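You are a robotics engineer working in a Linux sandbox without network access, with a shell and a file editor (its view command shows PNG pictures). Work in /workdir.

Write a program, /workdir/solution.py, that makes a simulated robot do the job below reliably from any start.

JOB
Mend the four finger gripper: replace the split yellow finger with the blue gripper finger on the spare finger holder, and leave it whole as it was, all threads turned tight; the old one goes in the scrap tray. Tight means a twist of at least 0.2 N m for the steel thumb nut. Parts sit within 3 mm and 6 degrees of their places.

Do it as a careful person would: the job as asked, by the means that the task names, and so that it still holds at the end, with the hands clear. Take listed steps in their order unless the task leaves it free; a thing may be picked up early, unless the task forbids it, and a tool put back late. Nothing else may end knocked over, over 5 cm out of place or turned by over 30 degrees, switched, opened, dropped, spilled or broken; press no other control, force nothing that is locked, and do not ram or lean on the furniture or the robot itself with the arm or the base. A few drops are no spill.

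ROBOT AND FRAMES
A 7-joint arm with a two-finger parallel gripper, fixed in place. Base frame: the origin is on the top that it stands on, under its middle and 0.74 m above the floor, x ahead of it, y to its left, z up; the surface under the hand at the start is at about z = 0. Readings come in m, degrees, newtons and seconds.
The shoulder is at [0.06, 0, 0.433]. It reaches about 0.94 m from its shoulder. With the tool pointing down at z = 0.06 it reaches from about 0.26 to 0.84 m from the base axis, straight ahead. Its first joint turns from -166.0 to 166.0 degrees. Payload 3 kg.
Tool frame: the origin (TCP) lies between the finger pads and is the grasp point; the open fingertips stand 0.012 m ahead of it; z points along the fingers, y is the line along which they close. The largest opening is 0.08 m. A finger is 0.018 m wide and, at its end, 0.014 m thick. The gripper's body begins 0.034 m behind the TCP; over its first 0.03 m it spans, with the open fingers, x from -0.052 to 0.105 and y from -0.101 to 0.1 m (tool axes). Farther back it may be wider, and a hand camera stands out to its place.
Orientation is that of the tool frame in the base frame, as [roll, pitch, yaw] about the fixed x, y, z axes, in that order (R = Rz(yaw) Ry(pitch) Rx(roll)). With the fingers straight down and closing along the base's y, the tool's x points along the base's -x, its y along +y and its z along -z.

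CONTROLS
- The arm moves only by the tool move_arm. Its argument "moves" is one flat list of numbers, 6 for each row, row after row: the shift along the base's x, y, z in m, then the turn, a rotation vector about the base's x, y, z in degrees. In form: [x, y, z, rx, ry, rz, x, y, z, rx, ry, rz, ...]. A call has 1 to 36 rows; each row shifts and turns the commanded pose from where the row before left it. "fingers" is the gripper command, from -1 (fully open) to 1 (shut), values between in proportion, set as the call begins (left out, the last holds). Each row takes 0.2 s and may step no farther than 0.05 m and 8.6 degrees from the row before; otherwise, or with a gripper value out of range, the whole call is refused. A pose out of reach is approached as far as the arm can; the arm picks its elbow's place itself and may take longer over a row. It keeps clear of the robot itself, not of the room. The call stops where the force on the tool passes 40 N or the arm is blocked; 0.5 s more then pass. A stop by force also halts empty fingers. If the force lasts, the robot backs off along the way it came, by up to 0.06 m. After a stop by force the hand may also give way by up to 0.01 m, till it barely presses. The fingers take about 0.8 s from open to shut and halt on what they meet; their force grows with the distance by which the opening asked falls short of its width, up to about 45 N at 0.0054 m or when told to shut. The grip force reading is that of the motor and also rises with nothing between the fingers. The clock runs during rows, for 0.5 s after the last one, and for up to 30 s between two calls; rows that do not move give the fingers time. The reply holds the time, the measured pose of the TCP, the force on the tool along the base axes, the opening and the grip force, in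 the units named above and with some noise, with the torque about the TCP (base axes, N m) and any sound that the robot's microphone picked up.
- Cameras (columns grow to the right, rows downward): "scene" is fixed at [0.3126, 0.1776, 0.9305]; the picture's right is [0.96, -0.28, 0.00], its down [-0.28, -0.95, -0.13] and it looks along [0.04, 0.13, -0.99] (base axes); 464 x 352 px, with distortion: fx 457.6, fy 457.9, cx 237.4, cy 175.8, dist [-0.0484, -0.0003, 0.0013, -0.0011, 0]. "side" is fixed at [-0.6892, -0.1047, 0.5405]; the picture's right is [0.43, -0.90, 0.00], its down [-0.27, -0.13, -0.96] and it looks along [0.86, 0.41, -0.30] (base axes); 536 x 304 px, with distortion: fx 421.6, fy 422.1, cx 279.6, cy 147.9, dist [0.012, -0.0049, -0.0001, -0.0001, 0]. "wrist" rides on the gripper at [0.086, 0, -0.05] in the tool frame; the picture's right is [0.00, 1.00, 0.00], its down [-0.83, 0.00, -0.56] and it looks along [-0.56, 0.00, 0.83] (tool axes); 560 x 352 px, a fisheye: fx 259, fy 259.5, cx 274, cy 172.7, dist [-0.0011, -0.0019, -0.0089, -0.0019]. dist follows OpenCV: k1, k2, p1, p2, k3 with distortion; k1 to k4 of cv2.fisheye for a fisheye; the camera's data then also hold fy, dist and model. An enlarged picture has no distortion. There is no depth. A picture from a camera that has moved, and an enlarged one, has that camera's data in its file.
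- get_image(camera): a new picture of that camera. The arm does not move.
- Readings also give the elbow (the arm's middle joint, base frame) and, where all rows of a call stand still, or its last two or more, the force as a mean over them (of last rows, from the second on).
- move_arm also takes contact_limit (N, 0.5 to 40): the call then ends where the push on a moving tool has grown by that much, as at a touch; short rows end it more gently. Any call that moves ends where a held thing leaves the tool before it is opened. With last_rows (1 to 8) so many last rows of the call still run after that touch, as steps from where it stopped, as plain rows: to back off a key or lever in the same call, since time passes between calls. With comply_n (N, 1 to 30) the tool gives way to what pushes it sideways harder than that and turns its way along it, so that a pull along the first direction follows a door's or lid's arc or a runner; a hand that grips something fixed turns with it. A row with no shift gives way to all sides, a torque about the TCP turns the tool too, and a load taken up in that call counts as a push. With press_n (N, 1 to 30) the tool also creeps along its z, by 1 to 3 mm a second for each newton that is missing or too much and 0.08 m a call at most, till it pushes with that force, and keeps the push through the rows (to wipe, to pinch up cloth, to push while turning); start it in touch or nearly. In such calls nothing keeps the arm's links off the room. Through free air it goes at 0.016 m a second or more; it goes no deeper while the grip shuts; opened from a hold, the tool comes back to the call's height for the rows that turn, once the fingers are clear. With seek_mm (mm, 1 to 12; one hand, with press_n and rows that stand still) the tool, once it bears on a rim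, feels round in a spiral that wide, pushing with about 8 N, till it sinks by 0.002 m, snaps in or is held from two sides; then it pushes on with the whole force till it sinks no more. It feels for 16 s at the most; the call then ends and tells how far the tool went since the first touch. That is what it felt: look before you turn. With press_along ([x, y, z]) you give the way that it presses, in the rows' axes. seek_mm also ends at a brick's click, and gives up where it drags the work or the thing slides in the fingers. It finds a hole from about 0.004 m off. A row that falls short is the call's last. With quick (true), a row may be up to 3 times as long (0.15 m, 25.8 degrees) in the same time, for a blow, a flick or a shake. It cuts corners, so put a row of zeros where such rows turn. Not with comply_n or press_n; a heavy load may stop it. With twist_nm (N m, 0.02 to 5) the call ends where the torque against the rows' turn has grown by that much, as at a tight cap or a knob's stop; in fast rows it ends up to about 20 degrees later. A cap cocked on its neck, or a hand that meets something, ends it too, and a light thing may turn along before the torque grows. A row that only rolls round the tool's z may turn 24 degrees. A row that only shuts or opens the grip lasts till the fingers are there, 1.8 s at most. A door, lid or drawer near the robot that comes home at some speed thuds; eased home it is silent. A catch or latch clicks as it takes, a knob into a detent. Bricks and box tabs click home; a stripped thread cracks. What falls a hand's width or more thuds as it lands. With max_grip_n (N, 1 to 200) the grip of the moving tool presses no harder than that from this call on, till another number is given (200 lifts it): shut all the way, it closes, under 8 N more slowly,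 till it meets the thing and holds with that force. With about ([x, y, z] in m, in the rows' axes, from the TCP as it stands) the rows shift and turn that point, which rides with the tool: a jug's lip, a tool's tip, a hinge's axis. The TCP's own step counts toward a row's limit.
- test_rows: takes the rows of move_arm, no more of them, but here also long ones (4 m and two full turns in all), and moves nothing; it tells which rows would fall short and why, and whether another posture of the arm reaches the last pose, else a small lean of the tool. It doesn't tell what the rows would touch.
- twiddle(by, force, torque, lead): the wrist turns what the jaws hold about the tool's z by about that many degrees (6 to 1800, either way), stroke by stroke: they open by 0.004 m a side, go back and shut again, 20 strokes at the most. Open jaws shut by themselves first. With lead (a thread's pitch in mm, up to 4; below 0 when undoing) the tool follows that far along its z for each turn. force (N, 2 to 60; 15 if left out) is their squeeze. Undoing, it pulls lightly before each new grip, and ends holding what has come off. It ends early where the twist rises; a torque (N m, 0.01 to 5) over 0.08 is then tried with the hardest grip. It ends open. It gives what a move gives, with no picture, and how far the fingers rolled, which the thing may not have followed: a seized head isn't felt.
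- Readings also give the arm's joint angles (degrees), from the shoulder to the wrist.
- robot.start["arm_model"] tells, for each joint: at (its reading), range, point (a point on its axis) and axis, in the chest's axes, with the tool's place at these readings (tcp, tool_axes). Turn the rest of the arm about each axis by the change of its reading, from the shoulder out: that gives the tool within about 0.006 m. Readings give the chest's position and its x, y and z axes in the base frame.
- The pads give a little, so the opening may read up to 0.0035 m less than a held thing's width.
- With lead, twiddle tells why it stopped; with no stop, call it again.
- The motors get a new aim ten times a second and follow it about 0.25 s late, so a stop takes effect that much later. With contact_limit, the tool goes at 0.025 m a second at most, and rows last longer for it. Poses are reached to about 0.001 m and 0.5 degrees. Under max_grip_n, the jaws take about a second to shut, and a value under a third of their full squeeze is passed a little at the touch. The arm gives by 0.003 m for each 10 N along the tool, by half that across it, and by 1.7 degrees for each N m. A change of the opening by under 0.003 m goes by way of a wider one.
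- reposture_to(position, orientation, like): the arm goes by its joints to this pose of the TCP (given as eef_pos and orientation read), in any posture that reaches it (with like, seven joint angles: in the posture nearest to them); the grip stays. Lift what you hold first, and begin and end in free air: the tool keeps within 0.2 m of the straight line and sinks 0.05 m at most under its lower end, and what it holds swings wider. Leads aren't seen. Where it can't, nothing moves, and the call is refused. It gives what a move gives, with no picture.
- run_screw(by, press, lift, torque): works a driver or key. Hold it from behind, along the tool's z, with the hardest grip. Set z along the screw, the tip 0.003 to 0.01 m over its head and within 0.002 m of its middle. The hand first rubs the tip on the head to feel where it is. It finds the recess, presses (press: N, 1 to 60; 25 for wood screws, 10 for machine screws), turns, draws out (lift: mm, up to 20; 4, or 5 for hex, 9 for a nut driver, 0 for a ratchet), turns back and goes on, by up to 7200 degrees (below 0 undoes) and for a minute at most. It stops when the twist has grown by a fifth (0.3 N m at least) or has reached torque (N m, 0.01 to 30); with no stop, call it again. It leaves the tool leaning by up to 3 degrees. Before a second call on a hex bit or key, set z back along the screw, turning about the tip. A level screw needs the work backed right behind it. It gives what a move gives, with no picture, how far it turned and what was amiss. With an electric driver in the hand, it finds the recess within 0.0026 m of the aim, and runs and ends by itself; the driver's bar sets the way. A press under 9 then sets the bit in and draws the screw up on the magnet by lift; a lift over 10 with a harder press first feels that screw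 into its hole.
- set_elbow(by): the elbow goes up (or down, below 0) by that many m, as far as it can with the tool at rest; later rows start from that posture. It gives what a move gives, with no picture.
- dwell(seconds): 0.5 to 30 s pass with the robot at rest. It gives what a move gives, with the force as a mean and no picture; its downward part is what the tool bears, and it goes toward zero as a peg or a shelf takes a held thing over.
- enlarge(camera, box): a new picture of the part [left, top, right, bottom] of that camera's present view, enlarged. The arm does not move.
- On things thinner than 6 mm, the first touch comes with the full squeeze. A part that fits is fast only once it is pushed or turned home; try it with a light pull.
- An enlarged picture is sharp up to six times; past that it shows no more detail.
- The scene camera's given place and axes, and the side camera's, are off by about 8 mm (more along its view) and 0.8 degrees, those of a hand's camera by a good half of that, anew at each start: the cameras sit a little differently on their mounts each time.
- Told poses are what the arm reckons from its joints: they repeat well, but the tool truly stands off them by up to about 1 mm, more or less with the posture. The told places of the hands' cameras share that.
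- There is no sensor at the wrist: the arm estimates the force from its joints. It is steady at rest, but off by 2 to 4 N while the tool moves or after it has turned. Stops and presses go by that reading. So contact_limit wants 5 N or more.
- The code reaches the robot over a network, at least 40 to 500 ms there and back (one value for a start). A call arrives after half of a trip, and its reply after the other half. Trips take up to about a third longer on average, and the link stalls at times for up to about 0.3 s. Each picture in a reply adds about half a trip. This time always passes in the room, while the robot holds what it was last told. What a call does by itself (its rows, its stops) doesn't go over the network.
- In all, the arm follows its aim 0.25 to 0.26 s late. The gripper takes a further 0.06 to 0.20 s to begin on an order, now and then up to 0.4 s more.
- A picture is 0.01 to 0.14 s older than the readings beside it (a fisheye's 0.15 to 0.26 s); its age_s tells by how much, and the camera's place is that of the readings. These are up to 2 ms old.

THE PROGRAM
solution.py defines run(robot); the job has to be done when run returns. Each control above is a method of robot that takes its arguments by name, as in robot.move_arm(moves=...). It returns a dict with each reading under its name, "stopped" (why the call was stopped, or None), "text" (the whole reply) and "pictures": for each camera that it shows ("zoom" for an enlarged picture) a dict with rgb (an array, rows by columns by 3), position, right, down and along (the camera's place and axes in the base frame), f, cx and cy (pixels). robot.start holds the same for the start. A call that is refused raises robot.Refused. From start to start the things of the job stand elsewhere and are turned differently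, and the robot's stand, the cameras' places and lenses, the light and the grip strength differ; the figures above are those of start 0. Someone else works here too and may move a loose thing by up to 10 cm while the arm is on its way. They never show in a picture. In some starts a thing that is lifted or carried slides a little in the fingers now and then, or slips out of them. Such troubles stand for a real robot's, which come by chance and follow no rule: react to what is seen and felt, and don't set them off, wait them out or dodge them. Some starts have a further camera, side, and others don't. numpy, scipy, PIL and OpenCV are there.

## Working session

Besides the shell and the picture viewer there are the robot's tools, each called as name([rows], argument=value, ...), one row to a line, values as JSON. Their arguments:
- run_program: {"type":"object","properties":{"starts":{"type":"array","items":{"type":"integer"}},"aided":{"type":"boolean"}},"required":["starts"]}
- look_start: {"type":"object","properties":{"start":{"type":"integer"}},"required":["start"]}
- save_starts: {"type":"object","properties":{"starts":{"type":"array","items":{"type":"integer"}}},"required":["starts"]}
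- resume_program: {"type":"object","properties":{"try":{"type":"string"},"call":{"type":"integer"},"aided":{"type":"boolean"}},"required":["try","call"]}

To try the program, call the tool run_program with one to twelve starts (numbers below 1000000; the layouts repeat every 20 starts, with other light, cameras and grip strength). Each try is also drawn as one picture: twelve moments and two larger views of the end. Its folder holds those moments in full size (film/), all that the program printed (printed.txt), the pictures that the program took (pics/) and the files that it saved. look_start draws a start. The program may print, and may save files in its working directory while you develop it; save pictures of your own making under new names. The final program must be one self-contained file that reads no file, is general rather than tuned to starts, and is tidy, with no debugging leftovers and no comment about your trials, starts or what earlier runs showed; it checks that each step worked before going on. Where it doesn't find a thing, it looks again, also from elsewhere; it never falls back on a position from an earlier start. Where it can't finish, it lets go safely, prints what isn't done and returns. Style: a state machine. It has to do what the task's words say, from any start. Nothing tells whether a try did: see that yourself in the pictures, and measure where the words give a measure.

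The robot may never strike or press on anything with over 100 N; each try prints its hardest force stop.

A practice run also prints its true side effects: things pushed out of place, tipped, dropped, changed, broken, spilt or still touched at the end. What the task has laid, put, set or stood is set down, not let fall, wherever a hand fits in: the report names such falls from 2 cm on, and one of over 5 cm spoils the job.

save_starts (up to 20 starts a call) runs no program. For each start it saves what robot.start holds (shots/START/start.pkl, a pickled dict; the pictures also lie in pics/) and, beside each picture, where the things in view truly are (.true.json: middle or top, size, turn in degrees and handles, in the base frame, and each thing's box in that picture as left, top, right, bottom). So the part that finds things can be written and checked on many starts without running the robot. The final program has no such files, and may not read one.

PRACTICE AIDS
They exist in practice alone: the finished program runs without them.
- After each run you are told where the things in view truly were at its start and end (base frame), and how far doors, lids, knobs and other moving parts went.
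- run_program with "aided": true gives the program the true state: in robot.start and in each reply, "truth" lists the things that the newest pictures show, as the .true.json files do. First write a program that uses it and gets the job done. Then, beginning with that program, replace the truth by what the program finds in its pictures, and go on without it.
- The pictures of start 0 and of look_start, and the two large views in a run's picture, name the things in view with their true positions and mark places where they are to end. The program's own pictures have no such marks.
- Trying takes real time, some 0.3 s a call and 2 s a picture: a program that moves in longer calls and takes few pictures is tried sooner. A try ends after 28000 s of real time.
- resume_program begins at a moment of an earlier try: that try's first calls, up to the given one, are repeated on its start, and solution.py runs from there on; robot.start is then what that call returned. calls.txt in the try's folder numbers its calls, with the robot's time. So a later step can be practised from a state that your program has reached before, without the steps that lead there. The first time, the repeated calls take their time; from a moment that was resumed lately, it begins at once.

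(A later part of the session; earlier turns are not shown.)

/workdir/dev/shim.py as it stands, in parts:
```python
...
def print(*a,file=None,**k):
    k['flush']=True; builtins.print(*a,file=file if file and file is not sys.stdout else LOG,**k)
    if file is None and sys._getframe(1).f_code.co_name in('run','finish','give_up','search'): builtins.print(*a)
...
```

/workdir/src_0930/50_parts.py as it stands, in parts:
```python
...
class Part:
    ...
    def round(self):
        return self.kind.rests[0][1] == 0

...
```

```bash
cd /workdir && python3 -c "
import cv2,glob,numpy as np
F=sorted(glob.glob('runs/048_start339/film/*.png')); I=[cv2.imread(f,0).astype(np.float32) for f in F]; print(I[0].shape)
H,W=I[0].shape
for f,i in zip(F,I):
    a,b=(x[int(H*.3):int(H*.5),:int(W*.13)] for x in (I[0],i)); print(f[-12:],np.round(cv2.phaseCorrelate(a,b)[0],1))
"; sed -n '/^29[4-7] /p' runs/048_start334/moves.txt | cut -c1-330; grep -h "blocked" runs/04[78]*/moves.txt | cut -c1-330; sed -n '436,446p' runs/048_start326/calls.txt | cut -c1-300; grep -n -i "refus" runs/048_start326/calls.txt | head -3 | cut -c1-400
```

```text
(400, 640)
lm/00_0s.png [0. 0.]
m/01_35s.png [0.1 0.1]
m/02_66s.png [0.1 0.1]
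/03_122s.png [ 0.9 -0.3]
/04_155s.png [ 0.9 -0.3]
/05_221s.png [ 0.9 -0.2]
/06_275s.png [ 0.9 -0.3]
/07_386s.png [ 1.  -0.2]
/08_478s.png [ 1.  -0.2]
/09_705s.png [ 0.9 -0.2]
/10_832s.png [ 0.9 -0.3]
/11_933s.png [-5.8 -6. ]
295 759.7 move_arm 28 {} [0.1853, 0.2026, 0.1326] [-179.8, -15.6, 46.8] F [-0.8, 1.4, -1.1] T [0.0, -0.18, -0.12] op 0.0399 0.1 j [126.4, 19.1, -46.9, 164.4, 155.2, 11.7, 60.8]  
296 760.9 move_arm 1 {'fingers': 0.0025000000000000577} [0.1853, 0.2028, 0.1326] [-179.9, -15.5, 46.8] F [-0.5, 1.4, -0.5] T [-0.08, -0.06, -0.1] op 0.0399 0.0 j [126.4, 19.1, -46.8, 164.4, 155.2, 11.7, 60.8]  
297 763.4 move_arm 20 {'contact_limit': 12} [0.1855, 0.2023, 0.1495] [-179.9, -15.5, 46.8] F [1.3, -0.1, -0.4] T [0.04, 0.14, -0.03] op 0.0399 0.0 j [122.1, 12.4, -48.4, 164.0, 162.0, 6.4, 46.7]  
885 1808.1 move_arm 36 {} [0.3065, 0.1818, 0.1936] [180.0, -14.2, 37.2] F [0.6, 0.4, -1.6] T [-0.04, -0.03, -0.02] op 0.0395 0.1 j [-49.1, 4.7, 65.3, 164.5, -105.5, -0.9, -95.9] stopped in row 9: the arm was blocked (arm near the robot's body); the 
436 925.3 s reposture_to
437 926.5 s reposture_to
438 927.8 s reposture_to
439 929.0 s reposture_to
440 930.3 s reposture_to
441 931.5 s reposture_to
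442 932.7 s reposture_to
443 934.0 s reposture_to
444 935.5 s move_arm
445 936.7 s reposture_to
446 937.9 s reposture_to
```

```bash
cd /workdir; ls; wc -l src/*.py; cat build.py; cat dev/shim.py
```

```text
build.py
d1.txt
d2.txt
dall.txt
dev
dry.py
dryall.sh
e1.py
e2.py
e3.py
e4.py
e5.py
e6.py
e7.py
mont.py
o1.txt
o2.txt
pics
runs
shots
solution.py
src
src_0440
src_0930
start0
t1.py
t10.py
t11.py
t12.py
t13.py
t14.py
t15.py
t16.py
t17.py
t18.py
t19.py
t2.py
t20.py
t21.py
t22.py
t23.py
t24.py
t25.py
t26.py
t27.py
t28.py
t29.py
t3.py
t30.py
t31.py
t4.py
t40.py
t41.py
t42.py
t43.py
t44.py
t45.py
t46.py
t47.py
t48.py
t49.py
t5.py
t50.py
t51.py
t52.py
t53.py
t54.py
t55.py
t56.py
t57.py
t58.py
t59.py
t6.py
t60.py
t61.py
t62.py
t63.py
t64.py
t65.py
t66.py
t7.py
t8.py
t9.py
tr.py
v
   131 src/10_geom.py
    71 src/20_kin.py
   162 src/30_shapes.py
   232 src/40_vision.py
   145 src/45_finding.py
    60 src/50_parts.py
   106 src/55_arm.py
   211 src/60_pilot.py
   217 src/65_eyes.py
   153 src/70_plans.py
   404 src/80_job.py
  1892 total
"""build.py [final] | [extra=file] [snap=path] [code=...]"""
import sys,glob,base64,os
s=''.join(open(f).read() for f in sorted(glob.glob('src/*.py')))
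a=dict(x.split('=',1) if '=' in x else (x,1) for x in sys.argv[1:])
if 'final' not in a:
    s+=open('dev/shim.py').read()
    if 'snap' in a:
        f=glob.glob(a['snap']+'*.snap'); f.sort(key=os.path.getmtime); f=f[-1]; n,st=os.path.basename(f)[1:-5].split('_',1)
        s+='SNAP=%r; SNAP_N=%d; SNAP_STATE=%r\n'%(base64.b64encode(open(f,'rb').read()).decode(),int(n),st); print(f,int(n),st)
    if 'extra' in a: s+=open(a['extra']).read()
    if 'code' in a: s+=a['code']+'\n'
open('solution.py','w').write(s); compile(s,'solution.py','exec')


# ======== development shim
import pickle, time, base64, traceback, sys
np.set_printoptions(precision=4,suppress=True,linewidth=200)
import builtins
LOG=open('log.txt','w')
def print(*a,file=None,**k):
    k['flush']=True; builtins.print(*a,file=file if file and file is not sys.stdout else LOG,**k)
    if file is None and sys._getframe(1).f_code.co_name in('run','finish','give_up','search'): builtins.print(*a)
class Proxy:
    def __init__(s,r): s.__dict__.update(r=r,n=0,t=0,last=None,pic=0,truth={},log=open('moves.txt','w'))
    def __getattr__(s,k):
        a=getattr(s.r,k)
        if k in('start','Refused'): return a
        def f(**kw):
            r=a(**kw); s.__dict__['n']+=1
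            for t in r.get('truth') or []: pass
            if r.get('truth'): s.__dict__['truth']=r['truth']
            if 't' in r and 'eef_pos' in r:
                s.__dict__['t']=r['t']; s.__dict__['last']=r
                snd=[x for x in r['text'].split('\n') if 'sound' in x or 'hear' in x or 'micro' in x]
                print(s.n,r['t'],k,len(kw.get('moves',[]))//6,{a:b for a,b in kw.items() if a not in('moves','like')},r['eef_pos'],r['orientation'],'F',r['wrist_force'],'T',r['ft_torque'],'op',r['opening'],r['grasp_force'],'j',r['joint angles'],(r['stopped'] or '')[:70],snd or '',file=s.log,flush=True)
                if snd: print('   sound',s.n,snd)
            return r
        return f
def mm(x): return np.round(np.asarray(x)*1000,1)
def show(P): return '%s yaw %.1f tilt %.1f'%(mm(P[:3,3]),heading(P[:3,0]),tilt_of(P))
PX=None; SAVE=[]
_look=Arm.look
def look(self,*a,**k):
    v=_look(self,*a,**k); v.tool=self.tool; v.n=PX.n; v.opening=self.opening
    if KEEP: pickle.dump(dict(v.__dict__,screens=None),open('v%04d.pkl'%PX.n,'wb'))
    return v
Arm.look=look
_fit=fit
def fit(parts,place,views,doubt,screens=(),camera_doubt=(0,0)):
    P,q=_fit(parts,place,views,doubt,screens,camera_doubt); who=sys._getframe(1).f_code.co_name
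    if who!='recognise':
        c=parts[0][1][:3,3] if who=='locate_in_hand' else np.zeros(3)
        quiet=who=='locate_in_hand' and sys._getframe(3).f_code.co_name=='slide' and q>0.7 and np.linalg.norm(apply(P,c)-c)<0.001
        print('   fit',who,[v.n for v in views],'q %.2f'%q,mm(apply(P,c)-apply(place,c)),np.round(difference(place,P)[1],1),file=PX.log if quiet else sys.stdout)
    return P,q
_rec=Eyes.recognise
def rec(self,part,point,views):
    q,P=_rec(self,part,point,views); print('   recognise',part.name,[v.n for v in views],mm(point),'%.2f'%q,P is not None and show(P)); return q,P
Eyes.recognise=rec
_rep=Arm.reposture
def rep(self,goal,j):
    r=_rep(self,goal,j)
    if not r: print('   refused',self.joints.round(),j.round())
    return r
_sw=Pilot.swing_to
def sw(self,j):
    r=_sw(self,j); print('   swing',j.round(),r); return r
Pilot.swing_to=sw
Arm.reposture=rep
_feel=Arm.feel
def feel(self,z,stride,limit=6.0):
    r=_feel(self,z,stride,limit)
    if not r: print('   touch',PX.n,'at',mm(self.tool[:3,3]),'for',mm(z),sys._getframe(1).f_code.co_name)
    return r
Arm.feel=feel
_stroke=Job.stroke
def stroke(self,m,way,**k):
    r=_stroke(self,m,way,**k)
    if r or k.get('swing',9)<5: print('%s%.2f'%('S' if r else '-',k['twist_nm']),end=' ')
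    return r
Job.stroke=stroke
def snapshot(job,name):
    def enc(o):
        if isinstance(o,Shape): return ('G',next(k for k,v in globals().items() if v is o))
        if isinstance(o,Kind): return ('G',next(k for k,v in globals().items() if v is o))
        if isinstance(o,(list,tuple)): return ('L' if isinstance(o,list) else 'T',[enc(x) for x in o])
        if isinstance(o,Proxy): return ('R',)
        if isinstance(o,View): return ('V',None)
        if isinstance(o,TableMap): return ('M',o.base,o.votes.astype(np.float16))
        if isinstance(o,(Job,Arm,Pilot,Eyes,Planner,Part,Kinematics)):
            if id(o) in seen: return ('S',id(o))
            seen.add(id(o)); return ('O',type(o).__name__,id(o),{k:enc(v) for k,v in o.__dict__.items() if k!='views'})
        if isinstance(o,dict) and 'rgb' in o: return ('V',dict(o,rgb=np.zeros(o['rgb'].shape[:2]+(1,),bool)))
        return ('V',o)
    seen=set(); import zlib; open('s%04d_%s.snap'%(PX.n,name),'wb').write(zlib.compress(pickle.dumps(enc(job))))
def restore(data):
    import zlib; made={}
    def dec(e):
        k=e[0]
        if k=='G': return globals()[e[1]]
        if k in'LT': return (list if k=='L' else tuple)(dec(x) for x in e[1])
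        if k=='R': return PX
        if k=='V': return e[1]
        if k=='M': m=TableMap(e[1]); m.votes=e[2].astype(float); return m
        if k=='S': return made[e[1]]
        o=object.__new__(globals()[e[1]]); made[e[2]]=o
        for a,b in e[3].items(): o.__dict__[a]=dec(b)
        return o
    j=dec(pickle.loads(zlib.decompress(data))); j.views=[]; return j
class Halt(BaseException): pass
def traced(name):
    f=getattr(Job,name)
    def g(self):
        snapshot(self,name)
        p=self.part
        if name not in('choose',): print('[%d t%.0f cpu%.0f] %s %s'%(PX.n,PX.t,time.process_time(),name,(p.name if p and name not in('search','inspect','finish') else '')), ('-> '+show(self.target)) if name in('set_down','insert') else '')
        if HALT(self,name): raise Halt()
        try: return f(self)
        except (Trouble,PX.Refused): raise
        except Exception: traceback.print_exc(file=sys.stdout); raise Halt()
    g.__name__=name; setattr(Job,name,g)
for n in 'survey choose search reach loosen lift carry set_down insert tighten release recover inspect finish give_up'.split(): traced(n)
def run(robot):
    global PX
    PX=Proxy(robot)
    try:
        if SNAP:
            job=restore(base64.b64decode(SNAP)); job.setbacks=0; PX.__dict__['n']=SNAP_N; PATCH(job); job.run(getattr(job,SNAP_STATE))
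        else:
            job=Job(PX); job.run(job.survey)
    except Halt: print('halted')
    except Exception: traceback.print_exc(file=sys.stdout)
KEEP=True; SNAP=None
HALT=lambda job,name: False
PATCH=lambda job: None
```

```bash
cd /workdir; cat src/10_geom.py src/20_kin.py src/30_shapes.py
```

```text
"""Mends the four finger gripper: takes it apart, scraps the split finger, fits the spare, closes it again."""

import copy
from contextlib import suppress
from dataclasses import dataclass
from functools import cached_property, lru_cache
from itertools import islice, product
from operator import itemgetter

import cv2
import numpy as np
from scipy import ndimage
from scipy.spatial import ConvexHull
from scipy.spatial.transform import Rotation

UP = np.array([0.0, 0.0, 1.0])
SAME = np.eye(4)
HEAD = itemgetter(0)


class Trouble(Exception):
    """A step did not work out."""


class Slipped(Trouble):
    """The held part has left the jaws."""


# ---------------------------------------------------------------- geometry

def pose(position=(0, 0, 0), turn=(0, 0, 0)):
    """4 x 4 transform from a position and a rotation vector in degrees."""
    matrix = np.eye(4)
    matrix[:3, :3] = Rotation.from_rotvec(turn, degrees=True).as_matrix()
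    matrix[:3, 3] = position
    return matrix


def yawed(degrees, position=(0, 0, 0)):
    return pose(position, (0, 0, degrees))


def hand_pose(position, yaw, lean=0.0):
    """Tool pointing down, its camera towards `yaw` and raised by `lean`."""
    return yawed(yaw, position) @ pose(turn=(180, 0, 0)) @ pose(turn=(0, lean, 0))


def raised(matrix, height):
    return pose(height * UP) @ matrix


def at_height(matrix, z):
    return raised(matrix, z - matrix[2, 3])


def inverse(matrix):
    return np.linalg.inv(matrix)


def apply(matrix, points):
    return np.asarray(points, float) @ matrix[:3, :3].T + matrix[:3, 3]


def heading(vector):
    return np.degrees(np.arctan2(vector[1], vector[0]))


def spun(matrix, degrees):
    """Turned about the vertical through its own origin."""
    return yawed(degrees, matrix[:3, 3]) @ pose(-matrix[:3, 3]) @ matrix


def tilt_of(matrix):
    return np.degrees(np.arccos(np.clip(matrix[2, 2], -1, 1)))


def levelled(place):
    """Upright, by the least turn."""
    axis = np.cross(place[:3, 2], UP)
    return pose(place[:3, 3], unit(axis) * tilt_of(place)) @ pose(-place[:3, 3]) @ place


def wrap(degrees, period=360.0):
    return (degrees + period / 2) % period - period / 2


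def difference(a, b):
    """Shift (m) and turn (rotation vector, degrees) that lead from pose a to pose b."""
    turn = Rotation.from_matrix(b[:3, :3] @ a[:3, :3].T).as_rotvec(degrees=True)
    return b[:3, 3] - a[:3, 3], turn


def apart(a, b):
    """Level distance between two poses."""
    return np.linalg.norm(a[:2, 3] - b[:2, 3])


def between(a, b, stride, swing):
    """Poses after a up to b, at most `stride` m and `swing` degrees apart."""
    shift, turn = difference(a, b)
    count = int(max(1, np.ceil(np.linalg.norm(shift) / stride), np.ceil(np.linalg.norm(turn) / swing)))
    steps = []
    for share in np.arange(1, count + 1) / count:
        step = pose(turn=turn * share) @ a
        step[:3, 3] = a[:3, 3] + shift * share
        steps.append(step)
    return steps


def along(poses, stride, swing):
    steps = []
    for a, b in zip(poses, poses[1:]):
        steps += between(a, b, stride, swing)
    return steps


def in_order(options, variants):
    """The variants of the options, the cheapest first, worked out only as far as they are needed.

    Options and variants begin with their cost. The options come in order, and none costs more than its variants.
    """
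    waiting = []
    for option in options:
        while waiting and waiting[0][0] <= option[0]:
            yield waiting.pop(0)
        waiting = sorted([*waiting, *variants(*option)], key=HEAD)
    yield from waiting


def unit(vectors):
    return vectors / np.maximum(np.linalg.norm(vectors, axis=-1, keepdims=True), 1e-12)


# ---------------------------------------------------------------- arm model

LINK = 0.06


class Kinematics:
    """The arm's joints, for many postures at once."""

    def __init__(self, start):
        model, chest = start["arm_model"], np.array(start["chest position"])
        self.rest = np.array(model["at"])
        self.low, self.high = np.array(model["range"], float).T
        self.low[3] = max(self.low[3], 42)      # a straighter elbow leaves no reach in hand
        self.points = np.array(model["point"]) + chest
        self.axes = unit(np.array(model["axis"]))
        self.cross = np.array([np.cross(np.eye(3), axis) for axis in self.axes])
        self.tool = pose(np.array(model["tcp"]) + chest)
        self.tool[:3, :3] = Rotation.from_matrix(np.array(model["tool_axes"]).T).as_matrix()

    def forward(self, joints):
        """Tool poses, points on the joint axes, and the axes."""
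        angles = np.radians(joints - self.rest)[:, :, None, None]
        turns = np.eye(3) + np.sin(angles) * self.cross + (1 - np.cos(angles)) * (self.cross @ self.cross)
        frame = np.tile(np.eye(4), (len(joints), 1, 1))
        points, axes = [], []
        for i, point in enumerate(self.points):
            points.append(frame[:, :3, :3] @ point + frame[:, :3, 3])
            axes.append(frame[:, :3, :3] @ self.axes[i])
            frame[:, :3, :3] = frame[:, :3, :3] @ turns[:, i]
            frame[:, :3, 3] = points[-1] - frame[:, :3, :3] @ point
        return frame @ self.tool, np.stack(points, 1), np.stack(axes, 1)

    def links(self, joints):
        """Middles of balls, LINK in radius, that cover elbow, forearm and wrist."""
        _, points, axes = self.forward(joints)
        elbow, wrist, flange = points[:, 3], points[:, 4], points[:, 6]
        bulge = wrist + 0.075 * axes[:, 5]
        return np.stack([points[:, 2], elbow + 0.06 * axes[:, 3], elbow - 0.06 * axes[:, 3], wrist, bulge, bulge - 0.1 * axes[:, 4],
                         wrist - 0.2 * axes[:, 4] + 0.03 * axes[:, 5], flange - 0.11 * axes[:, 6]], 1)

    def tool_at(self, joints):
        return self.forward(joints[None])[0][0]

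    def solve(self, joints, goal, rounds):
        """Go to `goal` by the least joint motion, as the robot does. Also tells which postures got there."""
        for _ in range(rounds):
            tool, points, axes = self.forward(joints)
            turn = Rotation.from_matrix(goal[:3, :3] @ tool[:, :3, :3].transpose(0, 2, 1)).as_rotvec()
            error = np.hstack([goal[:3, 3] - tool[:, :3, 3], turn])
            columns = np.concatenate([np.cross(axes, tool[:, None, :3, 3] - points), axes], 2)
            gram = columns.transpose(0, 2, 1) @ columns + 1e-5 * np.eye(6)
            step = (columns @ np.linalg.solve(gram, error[:, :, None]))[:, :, 0]
            joints = joints + np.degrees(step * np.minimum(1, 0.4 / (np.abs(step).max(1, keepdims=True) + 1e-9)))
        return joints, np.abs(error).max(1) < 0.004

    def postures(self, goal):
        """A spread of all postures that reach `goal`."""
        random, middle = np.random.default_rng(0), (self.low + self.high) / 2
        joints = random.uniform(self.low, self.high, (250, 7))
        for rounds, copies, slack in ((25, 4, 40), (8, 4, 15), (8, 0, 0)):
            joints, reached = self.solve(joints, goal, rounds)
            joints = wrap(joints - middle) + middle
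            joints = joints[reached & (self.margin(joints) > -slack)]
            joints = joints[np.unique(np.round(joints / (10 + slack)), axis=0, return_index=True)[1]]
            joints = np.vstack([joints, *(random.normal(joints, slack) for _ in range(copies))])
        return joints

    def margin(self, joints):
        return np.minimum(joints - self.low, self.high - joints).min(1)


# ---------------------------------------------------------------- shapes

def oblong(x, y, corner=0.0, middle=(0, 0)):
    """Outline of a rectangle with half sides x and y and rounded corners."""
    angles = np.radians([a + b for a in (0, 90, 180, 270) for b in ((0, 30, 60, 90) if corner else (45,))])
    signs = np.repeat([(1, 1), (-1, 1), (-1, -1), (1, -1)], len(angles) // 4, axis=0)
    return middle + signs * (x - corner, y - corner) + corner * np.c_[np.cos(angles), np.sin(angles)]


def circle(radius, middle=(0, 0), count=24):
    angles = np.linspace(0, 2 * np.pi, count, endpoint=False)
    return middle + radius * np.c_[np.cos(angles), np.sin(angles)]


def level(outline, *heights):
    """The outline laid at each height: an edge, or the corners of a prism."""
    return np.vstack([np.c_[outline, np.full(len(outline), z)] for z in heights])


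def box(xs, ys, zs):
    return np.array([(x, y, z) for x in xs for y in ys for z in zs])


class Shape:
    """Convex solids, with the sharp edges and round flanks by which a camera can tell their pose."""

    def __init__(self, solids, edges=(), flanks=(), spacing=0.002):
        hulls = [ConvexHull(corners) for corners in solids]
        self.corners = [hull.points[hull.vertices] for hull in hulls]
        self.planes = [np.unique(hull.equations.round(6), axis=0) for hull in hulls]
        self.vertices = np.vstack(self.corners)
        self.triangles = np.vstack([hull.points[hull.simplices] for hull in hulls])
        self.extent = self.vertices.min(0), self.vertices.max(0)
        self.size = np.linalg.norm(np.subtract(*self.extent))
        points, tangents = [np.zeros((0, 3))], [np.zeros((0, 3))]
        for loop in edges:
            for a, b in zip(loop, np.roll(loop, -1, 0)):
                count = int(max(1, round(np.linalg.norm(b - a) / spacing)))
                points.append(a + (b - a) * (np.arange(count)[:, None] + 0.5) / count)
                tangents.append(np.tile(unit(b - a), (count, 1)))
        self.edges, self.tangents = np.vstack(points), np.vstack(tangents)
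        self.flanks = np.vstack([np.zeros((0, 6)), *flanks])

    def bottom(self, place):
        return apply(place, self.vertices)[:, 2].min()

    def middle(self, place):
        return apply(place, np.mean(self.extent, 0))

    @lru_cache(maxsize=None)
    def cloud(self, spacing):
        """Points spread over the surface."""
        points = []
        for a, b, c in self.triangles:
            count = int(max(np.linalg.norm([b - a, c - a, c - b], axis=1)) / spacing) + 1
            i, j = np.array([(i, j) for i in range(count + 1) for j in range(count + 1 - i)]).T / count
            points.append(a + i[:, None] * (b - a) + j[:, None] * (c - a))
        points = np.vstack(points)
        spread = points[np.unique(np.round(points / spacing), axis=0, return_index=True)[1]]
        return np.vstack([spread, self.vertices])

    def gap(self, points, within=0.03):
        """Least distance from the points to the shape, up to `within`; below 0 inside."""
        near = points[((points > self.extent[0] - within) & (points < self.extent[1] + within)).all(1)]
        if not len(near):
            return within
        return min((near @ planes[:, :3].T + planes[:, 3]).max(1).min(initial=within) for planes in self.planes)

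    def hides(self, points, eye, slack):
        """Which points lie behind the shape, grown by `slack`, as seen from the eye."""
        hidden = np.zeros(len(points), bool)
        for planes in self.planes:
            height = points @ planes[:, :3].T + planes[:, 3] - slack
            rise = (eye - points) @ planes[:, :3].T + 1e-12
            crossing = -height / rise
            hidden |= np.where(rise < 0, crossing, 0).max(1, initial=0) < np.where(rise > 0, crossing, 1).min(1, initial=1)
        return hidden


def flank(outline, *heights):
    """Outermost points of an upright round wall, each with its outward normal."""
    normals = circle(1.0, count=60)
    points = level(outline[np.argmax(normals @ outline.T, 1)], *heights)
    return np.hstack([points, level(normals, *np.zeros(len(heights)))])


def cross_outline(length, corner):
    block, bar = oblong(0.040, 0.045, 0.006), oblong(length, 0.017, corner)
    quarter = np.vstack([bar[:4], [(0.040, 0.017)], block[:4]])
    half = np.vstack([quarter, quarter[::-1] * (-1, 1)])
    return np.vstack([half, -half]), block, bar


# The gripper to be mended, in its own frame: x along the studs' line, z up from the table.
SLOTS = [(x, y) for x in (-0.020, 0.020) for y in (-0.025, 0.025)]
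STUDS = [(-0.068, 0.0), (0.068, 0.0)]
POCKET_Z, BODY_Z, PLATE_Z, SPACER_Z, NUT_Z, STUD_Z = 0.066, 0.072, 0.076, 0.085, 0.0975, 0.103


def make_plate():
    outline, block, bar = cross_outline(0.102, 0.006)
    holes = [oblong(0.0115, 0.0096, middle=(x, 1.008 * y)) for x, y in SLOTS]
    holes += [circle(0.0045, stud, 12) for stud in STUDS]
    return Shape([level(part, -0.004, 0.004) for part in (block, bar)],
                 [level(loop, z) for loop in [outline, *holes] for z in (-0.004, 0.004)], spacing=0.003)


def make_body():
    outline, block, bar = cross_outline(0.080, 0.008)
    solids = [level(block, 0.05, BODY_Z), level(bar, 0.05, BODY_Z), level(circle(0.04, count=12), 0, 0.05),
              box((-0.047, 0.047), (-0.047, 0.047), (0, 0.012)), *PORT.corners]
    pockets = [oblong(0.0135, 0.0135, middle=slot) for slot in SLOTS]
    return Shape(solids, [level(loop, BODY_Z) for loop in [outline, *pockets]])


def make_finger():
    """Standing on its flange, the bellows towards +x."""
    def section(z, count):
        front, side = (np.interp(z, (0.012, 0.055, 0.092), sizes) for sizes in ((0.0087, 0.0083, 0.0048), (0.0105, 0.0101, 0.0075)))
        angles = np.linspace(-np.pi / 2, np.pi / 2, count)
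        belly = np.c_[(front + 0.002) * np.cos(angles) - 0.002, side * np.sin(angles)]
        return np.vstack([(-0.008, 0.0004 - side), belly, (-0.008, side - 0.0004)])

    corner = np.array([(0.013, 0.008), (0.0118, 0.0118), (0.008, 0.013)])
    flange = np.vstack([apply(yawed(turn), level(corner, 0))[:, :2] for turn in (0, 90, 180, 270)])
    stem = [level(section(z, 7), z) for z in (0.006, 0.055, 0.094)] + [level(oblong(0.004, 0.004, middle=(-0.004, 0)), 0.098)]
    beads = [flank(section(z, 41), z - 0.001, z + 0.001) for z in np.linspace(0.0118, 0.0923, 8)]
    return Shape([level(flange, 0, 0.006), np.vstack(stem)], [level(flange, 0), level(flange, 0.006)], beads)


PORT = Shape([box((-0.018, -0.002), (0.03, 0.058), (0.015, 0.04))])
PLATE, BODY, FINGER = make_plate(), make_body(), make_finger()
BODY_TOP = Shape([level(outline, BODY_Z - 0.001, 0.08) for outline in cross_outline(0.102, 0.006)[1:]])
STUD = Shape([level(circle(0.004, count=12), BODY_Z, STUD_Z)], [level(circle(0.003, count=12), STUD_Z)],
             [flank(circle(0.004, count=60), *np.linspace(0.083, 0.1, 6))])
NUT = Shape([level(circle(0.013, count=12), -0.0025, 0.0075), level(circle(0.008, count=12), -0.0075, 0)],
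            [level(circle(radius), z) for radius, z in ((0.0125, 0.0075), (0.0051, 0.0075), (0.0129, -0.002), (0.0081, -0.0075))],
            [flank(circle(0.01295, count=60), -0.001, 0.002, 0.005)])
SPACER = Shape([level(circle(0.0101, count=12), -0.005, 0.005)],
               [level(circle(radius), side * z) for radius, z in ((0.0101, 0.0042), (0.00455, 0.005)) for side in (-1, 1)],
               [flank(circle(0.0101, count=60), -0.002, 0.002)])
TRAY_FLOOR = 0.004
TRAY = Shape([level(oblong(0.075, 0.055, 0.008), 0, TRAY_FLOOR),
              *(box((side * 0.071, side * 0.075), (-0.052, 0.052), (0, 0.03)) for side in (-1, 1)),
              *(box((-0.072, 0.072), (side * 0.051, side * 0.055), (0, 0.03)) for side in (-1, 1))],
             [level(oblong(0.075, 0.055, 0.008), 0.03)], spacing=0.006)
LEAFLET = Shape([np.vstack([box((-0.6, 0.6), (0, -0.4), (0,)), box((-0.6, 0.6), (-0.175, -0.4), (0.27,))])])
STAND = Shape([box((-0.2, 0.148), (-0.222, 0.222), (0, 0.102))])

# The robot's own hand, in the tool frame; a jaw is given for the opening 0.
PALM = Shape([box((-0.019, 0.019), (-0.102, 0.102), (-0.034, -0.06)), box((-0.03, 0.03), (-0.102, 0.102), (-0.06, -0.105)),
              box((-0.053, -0.02), (-0.016, 0.016), (-0.044, -0.082)), box((0.074, 0.106), (-0.0135, 0.0135), (-0.042, -0.075)),
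              np.vstack([box((0.02, 0.03), (-0.012, 0.012), (-0.085, -0.105)), box((0.075, 0.09), (-0.012, 0.012), (-0.06, -0.08))]),
              level(circle(0.052, count=12), -0.1, -0.2)])
JAW = Shape([box((-0.009, 0.009), (0, 0.014), (-0.012, 0.012)),
             np.vstack([box((-0.009, 0.009), (0.004, 0.015), (-0.008,)), box((-0.0105, 0.0105), (0.01, 0.029), (-0.034,))])])


def jaws(tool, opening):
    return [(JAW, tool @ yawed(turn) @ pose((0, opening / 2, 0))) for turn in (0, 180)]
```

```bash
cd /workdir; cat src/50_parts.py src/55_arm.py
```

```text
# ---------------------------------------------------------------- the parts

@dataclass(frozen=True, eq=False)
class Kind:
    shape: Shape
    colour: str
    rests: tuple            # ways in which it can lie, each with the turn about the vertical after which it looks the same
    holds: tuple = ()       # where to grip it: point, closing direction (None if round), width, cost
    entry: float = 0.0      # height over its seat at which it has to find its way in
    lean: float = 17.0      # of the hand that carries it
    rise: float = 0.0       # of the grasp point over the hold, for a grip with the jaws' tips
    squeeze: float = 30.0


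ON_SIDE, OVERTURNED = pose(turn=(0, 90, 0)), pose(turn=(0, 180, 0))
FINGER_RESTS = ((SAME, 360), *((pose(turn=(0, 94, 0)) @ yawed(roll), 360) for roll in (0, 90, 180, 270)))
FINGER_HOLDS = (((-0.001, 0, 0.079), (1, 0, 0), 0.015, 0.0), ((-0.002, 0, 0.079), (0, 1, 0), 0.018, 1.0))
BLUE_FINGER = Kind(FINGER, "blue", FINGER_RESTS, FINGER_HOLDS, 0.006, lean=10.0)
YELLOW_FINGER = Kind(FINGER, "yellow", FINGER_RESTS, FINGER_HOLDS, 0.006, lean=10.0)
RETAINER = Kind(PLATE, "plain", ((SAME, 180),), tuple(((x, 0, 0), (0, 1, 0), 0.034, 0.0) for x in (-0.064, 0.064)),
                0.092, lean=7.0, squeeze=200.0)
RED_SPACER = Kind(SPACER, "red", ((SAME, 0), (ON_SIDE, 180)), (((0, 0, 0), None, 0.02, 0.0),), 0.023, lean=17.0, rise=0.0095)
THUMB_NUT = Kind(NUT, "plain", ((SAME, 0), (ON_SIDE, 360), (OVERTURNED, 0)), (((0, 0, 0.002), None, 0.0256, 0.0),), 0.013,
                 lean=14.0, rise=0.008, squeeze=200.0)
SCRAP_TRAY = Kind(TRAY, "red", ((SAME, 180),))


@dataclass(eq=False)
class Part:
    name: str
    kind: Kind
    layer: int = 0              # parts of a higher layer hold those of a lower one down
    seat: np.ndarray = None     # its place on the gripper
    place: np.ndarray = None    # where it was last known to be
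    lost: bool = False          # it is not there any more, or, if held, it sits in the jaws in an unknown way
    threaded: bool = False
    tight: bool = False
    tries: int = 0

    @property
    def shape(self):
        return self.kind.shape

    @property
    def round(self):
        return self.kind.rests[0][1] == 0

    @property
    def mounted(self):
        """On the gripper, at its seat or on the way to it."""
        if self.place is None or self.seat is None:
            return False
        return apart(self.place, self.seat) < 0.015 and self.place[2, 3] > self.seat[2, 3] - 0.005 and tilt_of(self.place) < 35

    @property
    def seated(self):
        shift, turn = difference(self.seat, self.place)
        return np.abs(shift).max() < 0.0025 and tilt_of(self.place) < 5 and (self.round or abs(turn[2]) < 5)


# ---------------------------------------------------------------- the robot

class Arm:
    """The robot's controls with its latest readings. `aim` is the pose that it was last told."""

    def __init__(self, robot):
        self.robot = robot
        self.note(robot.start)
        self.aim = self.tool
        self.wrist_picture = robot.start["pictures"]["wrist"]
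        self.mount = inverse(self.tool) @ View(self.wrist_picture).frame
        self.steady = True

    def note(self, reply):
        self.tool = pose(reply["eef_pos"])
        self.tool[:3, :3] = Rotation.from_euler("xyz", reply["orientation"], degrees=True).as_matrix()
        self.joints, self.opening = np.array(reply["joint angles"], float), reply["opening"]
        self.force, self.torque = np.array(reply["wrist_force"]), np.array(reply["ft_torque"])
        self.steady = False

    def move(self, *poses, stride=0.025, swing=8.51, wait=0, **options):
        """Goes through the poses after `wait` rows at rest. True if a limit among the options ended the move."""
        rows = [np.zeros(6)] * wait
        for step in along([self.aim, *poses], stride, swing):
            shift, turn = difference(self.aim, step)
            shift, turn = shift.round(4), turn.round(1)
            self.aim = pose(self.aim[:3, 3] + shift, turn) @ pose(-self.aim[:3, 3]) @ self.aim
            rows.append(np.r_[shift, turn])
        for first in range(0, len(rows), 36):
            reply = self.robot.move_arm(moves=np.ravel(rows[first:first + 36]).tolist(), **options)
            self.note(reply)
            if stop := reply["stopped"]:
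                self.aim = self.tool
                if "left the tool" in stop:
                    raise Slipped("the part slipped out of the jaws")
                if "asked" not in stop:
                    raise Trouble(stop)
                return True
        return False

    def follow(self, way):
        """Goes along a way through free air."""
        self.aim = self.tool
        self.move(*way, way[-1])
        shift, turn = difference(self.tool, way[-1])
        if np.linalg.norm(shift) > 0.006 or np.linalg.norm(turn) > 3:
            self.aim = self.tool
            raise Trouble("the arm fell short of its aim")

    def trim(self):
        """Takes half of the arm's present error off its next moves."""
        shift, turn = difference(self.aim, self.tool)
        self.aim = pose(self.aim[:3, 3] + shift / 2, turn / 2) @ pose(-self.aim[:3, 3]) @ self.aim

    def feel(self, z, stride, limit=6.0):
        """Goes straight up or down to height z. False if something stays in the way."""
        for _ in range(5):
            before = self.tool[2, 3]
            if not self.move(at_height(self.aim, z), stride=stride, contact_limit=limit):
                return abs(self.tool[2, 3] - z) < 0.0012
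            if abs(self.tool[2, 3] - before) < 0.001:
                break
            stride = min(stride, 0.001)
        return False

    def spread(self, opening):
        self.move(wait=1, fingers=float(np.clip(1 - opening / 0.04, -1, 1)))

    def shut(self, squeeze):
        self.move(wait=1, fingers=1.0, max_grip_n=squeeze)
        self.move(wait=3)

    def reposture(self, goal, joints):
        orientation = Rotation.from_matrix(goal[:3, :3]).as_euler("xyz", degrees=True)
        try:
            reply = self.robot.reposture_to(position=goal[:3, 3].tolist(), orientation=orientation.tolist(), like=joints.tolist())
        except self.robot.Refused:
            return False
        self.note(reply)
        self.aim = self.tool
        if reply["stopped"]:
            raise (Slipped if "left the tool" in reply["stopped"] else Trouble)(reply["stopped"])
        return True

    def look(self, points=None, margin=0.0):
        """The wrist camera's view; if points are given, enlarged to show just them and a margin."""
        if not self.steady:
            self.note(self.robot.dwell(seconds=0.5))
            self.steady = True
        frame, screens = self.tool @ self.mount, jaws(self.tool, self.opening)
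        if points is not None:
            wide = View(self.wrist_picture, frame)
            pixels = wide.project(points)
            half = max(40, int(np.ptp(pixels, axis=0).max() / 2 + margin * wide.scale(points.mean(0))))
            if half < 150:
                middle = np.clip((pixels.min(0) + pixels.max(0)).astype(int) // 2, half, wide.size - half)
                reply = self.robot.enlarge(camera="wrist", box=np.r_[middle - half, middle + half].tolist())
                return View(reply["pictures"]["zoom"], frame, screens)
        return View(self.robot.get_image(camera="wrist")["pictures"]["wrist"], frame, screens)

    def facing(self, point, yaw, lean, distance):
        """The tool's pose at which the wrist camera faces the point from this distance."""
        tool = hand_pose((0, 0, 0), yaw, lean)
        return pose(point - apply(tool @ self.mount, (0, 0, distance))) @ tool
```

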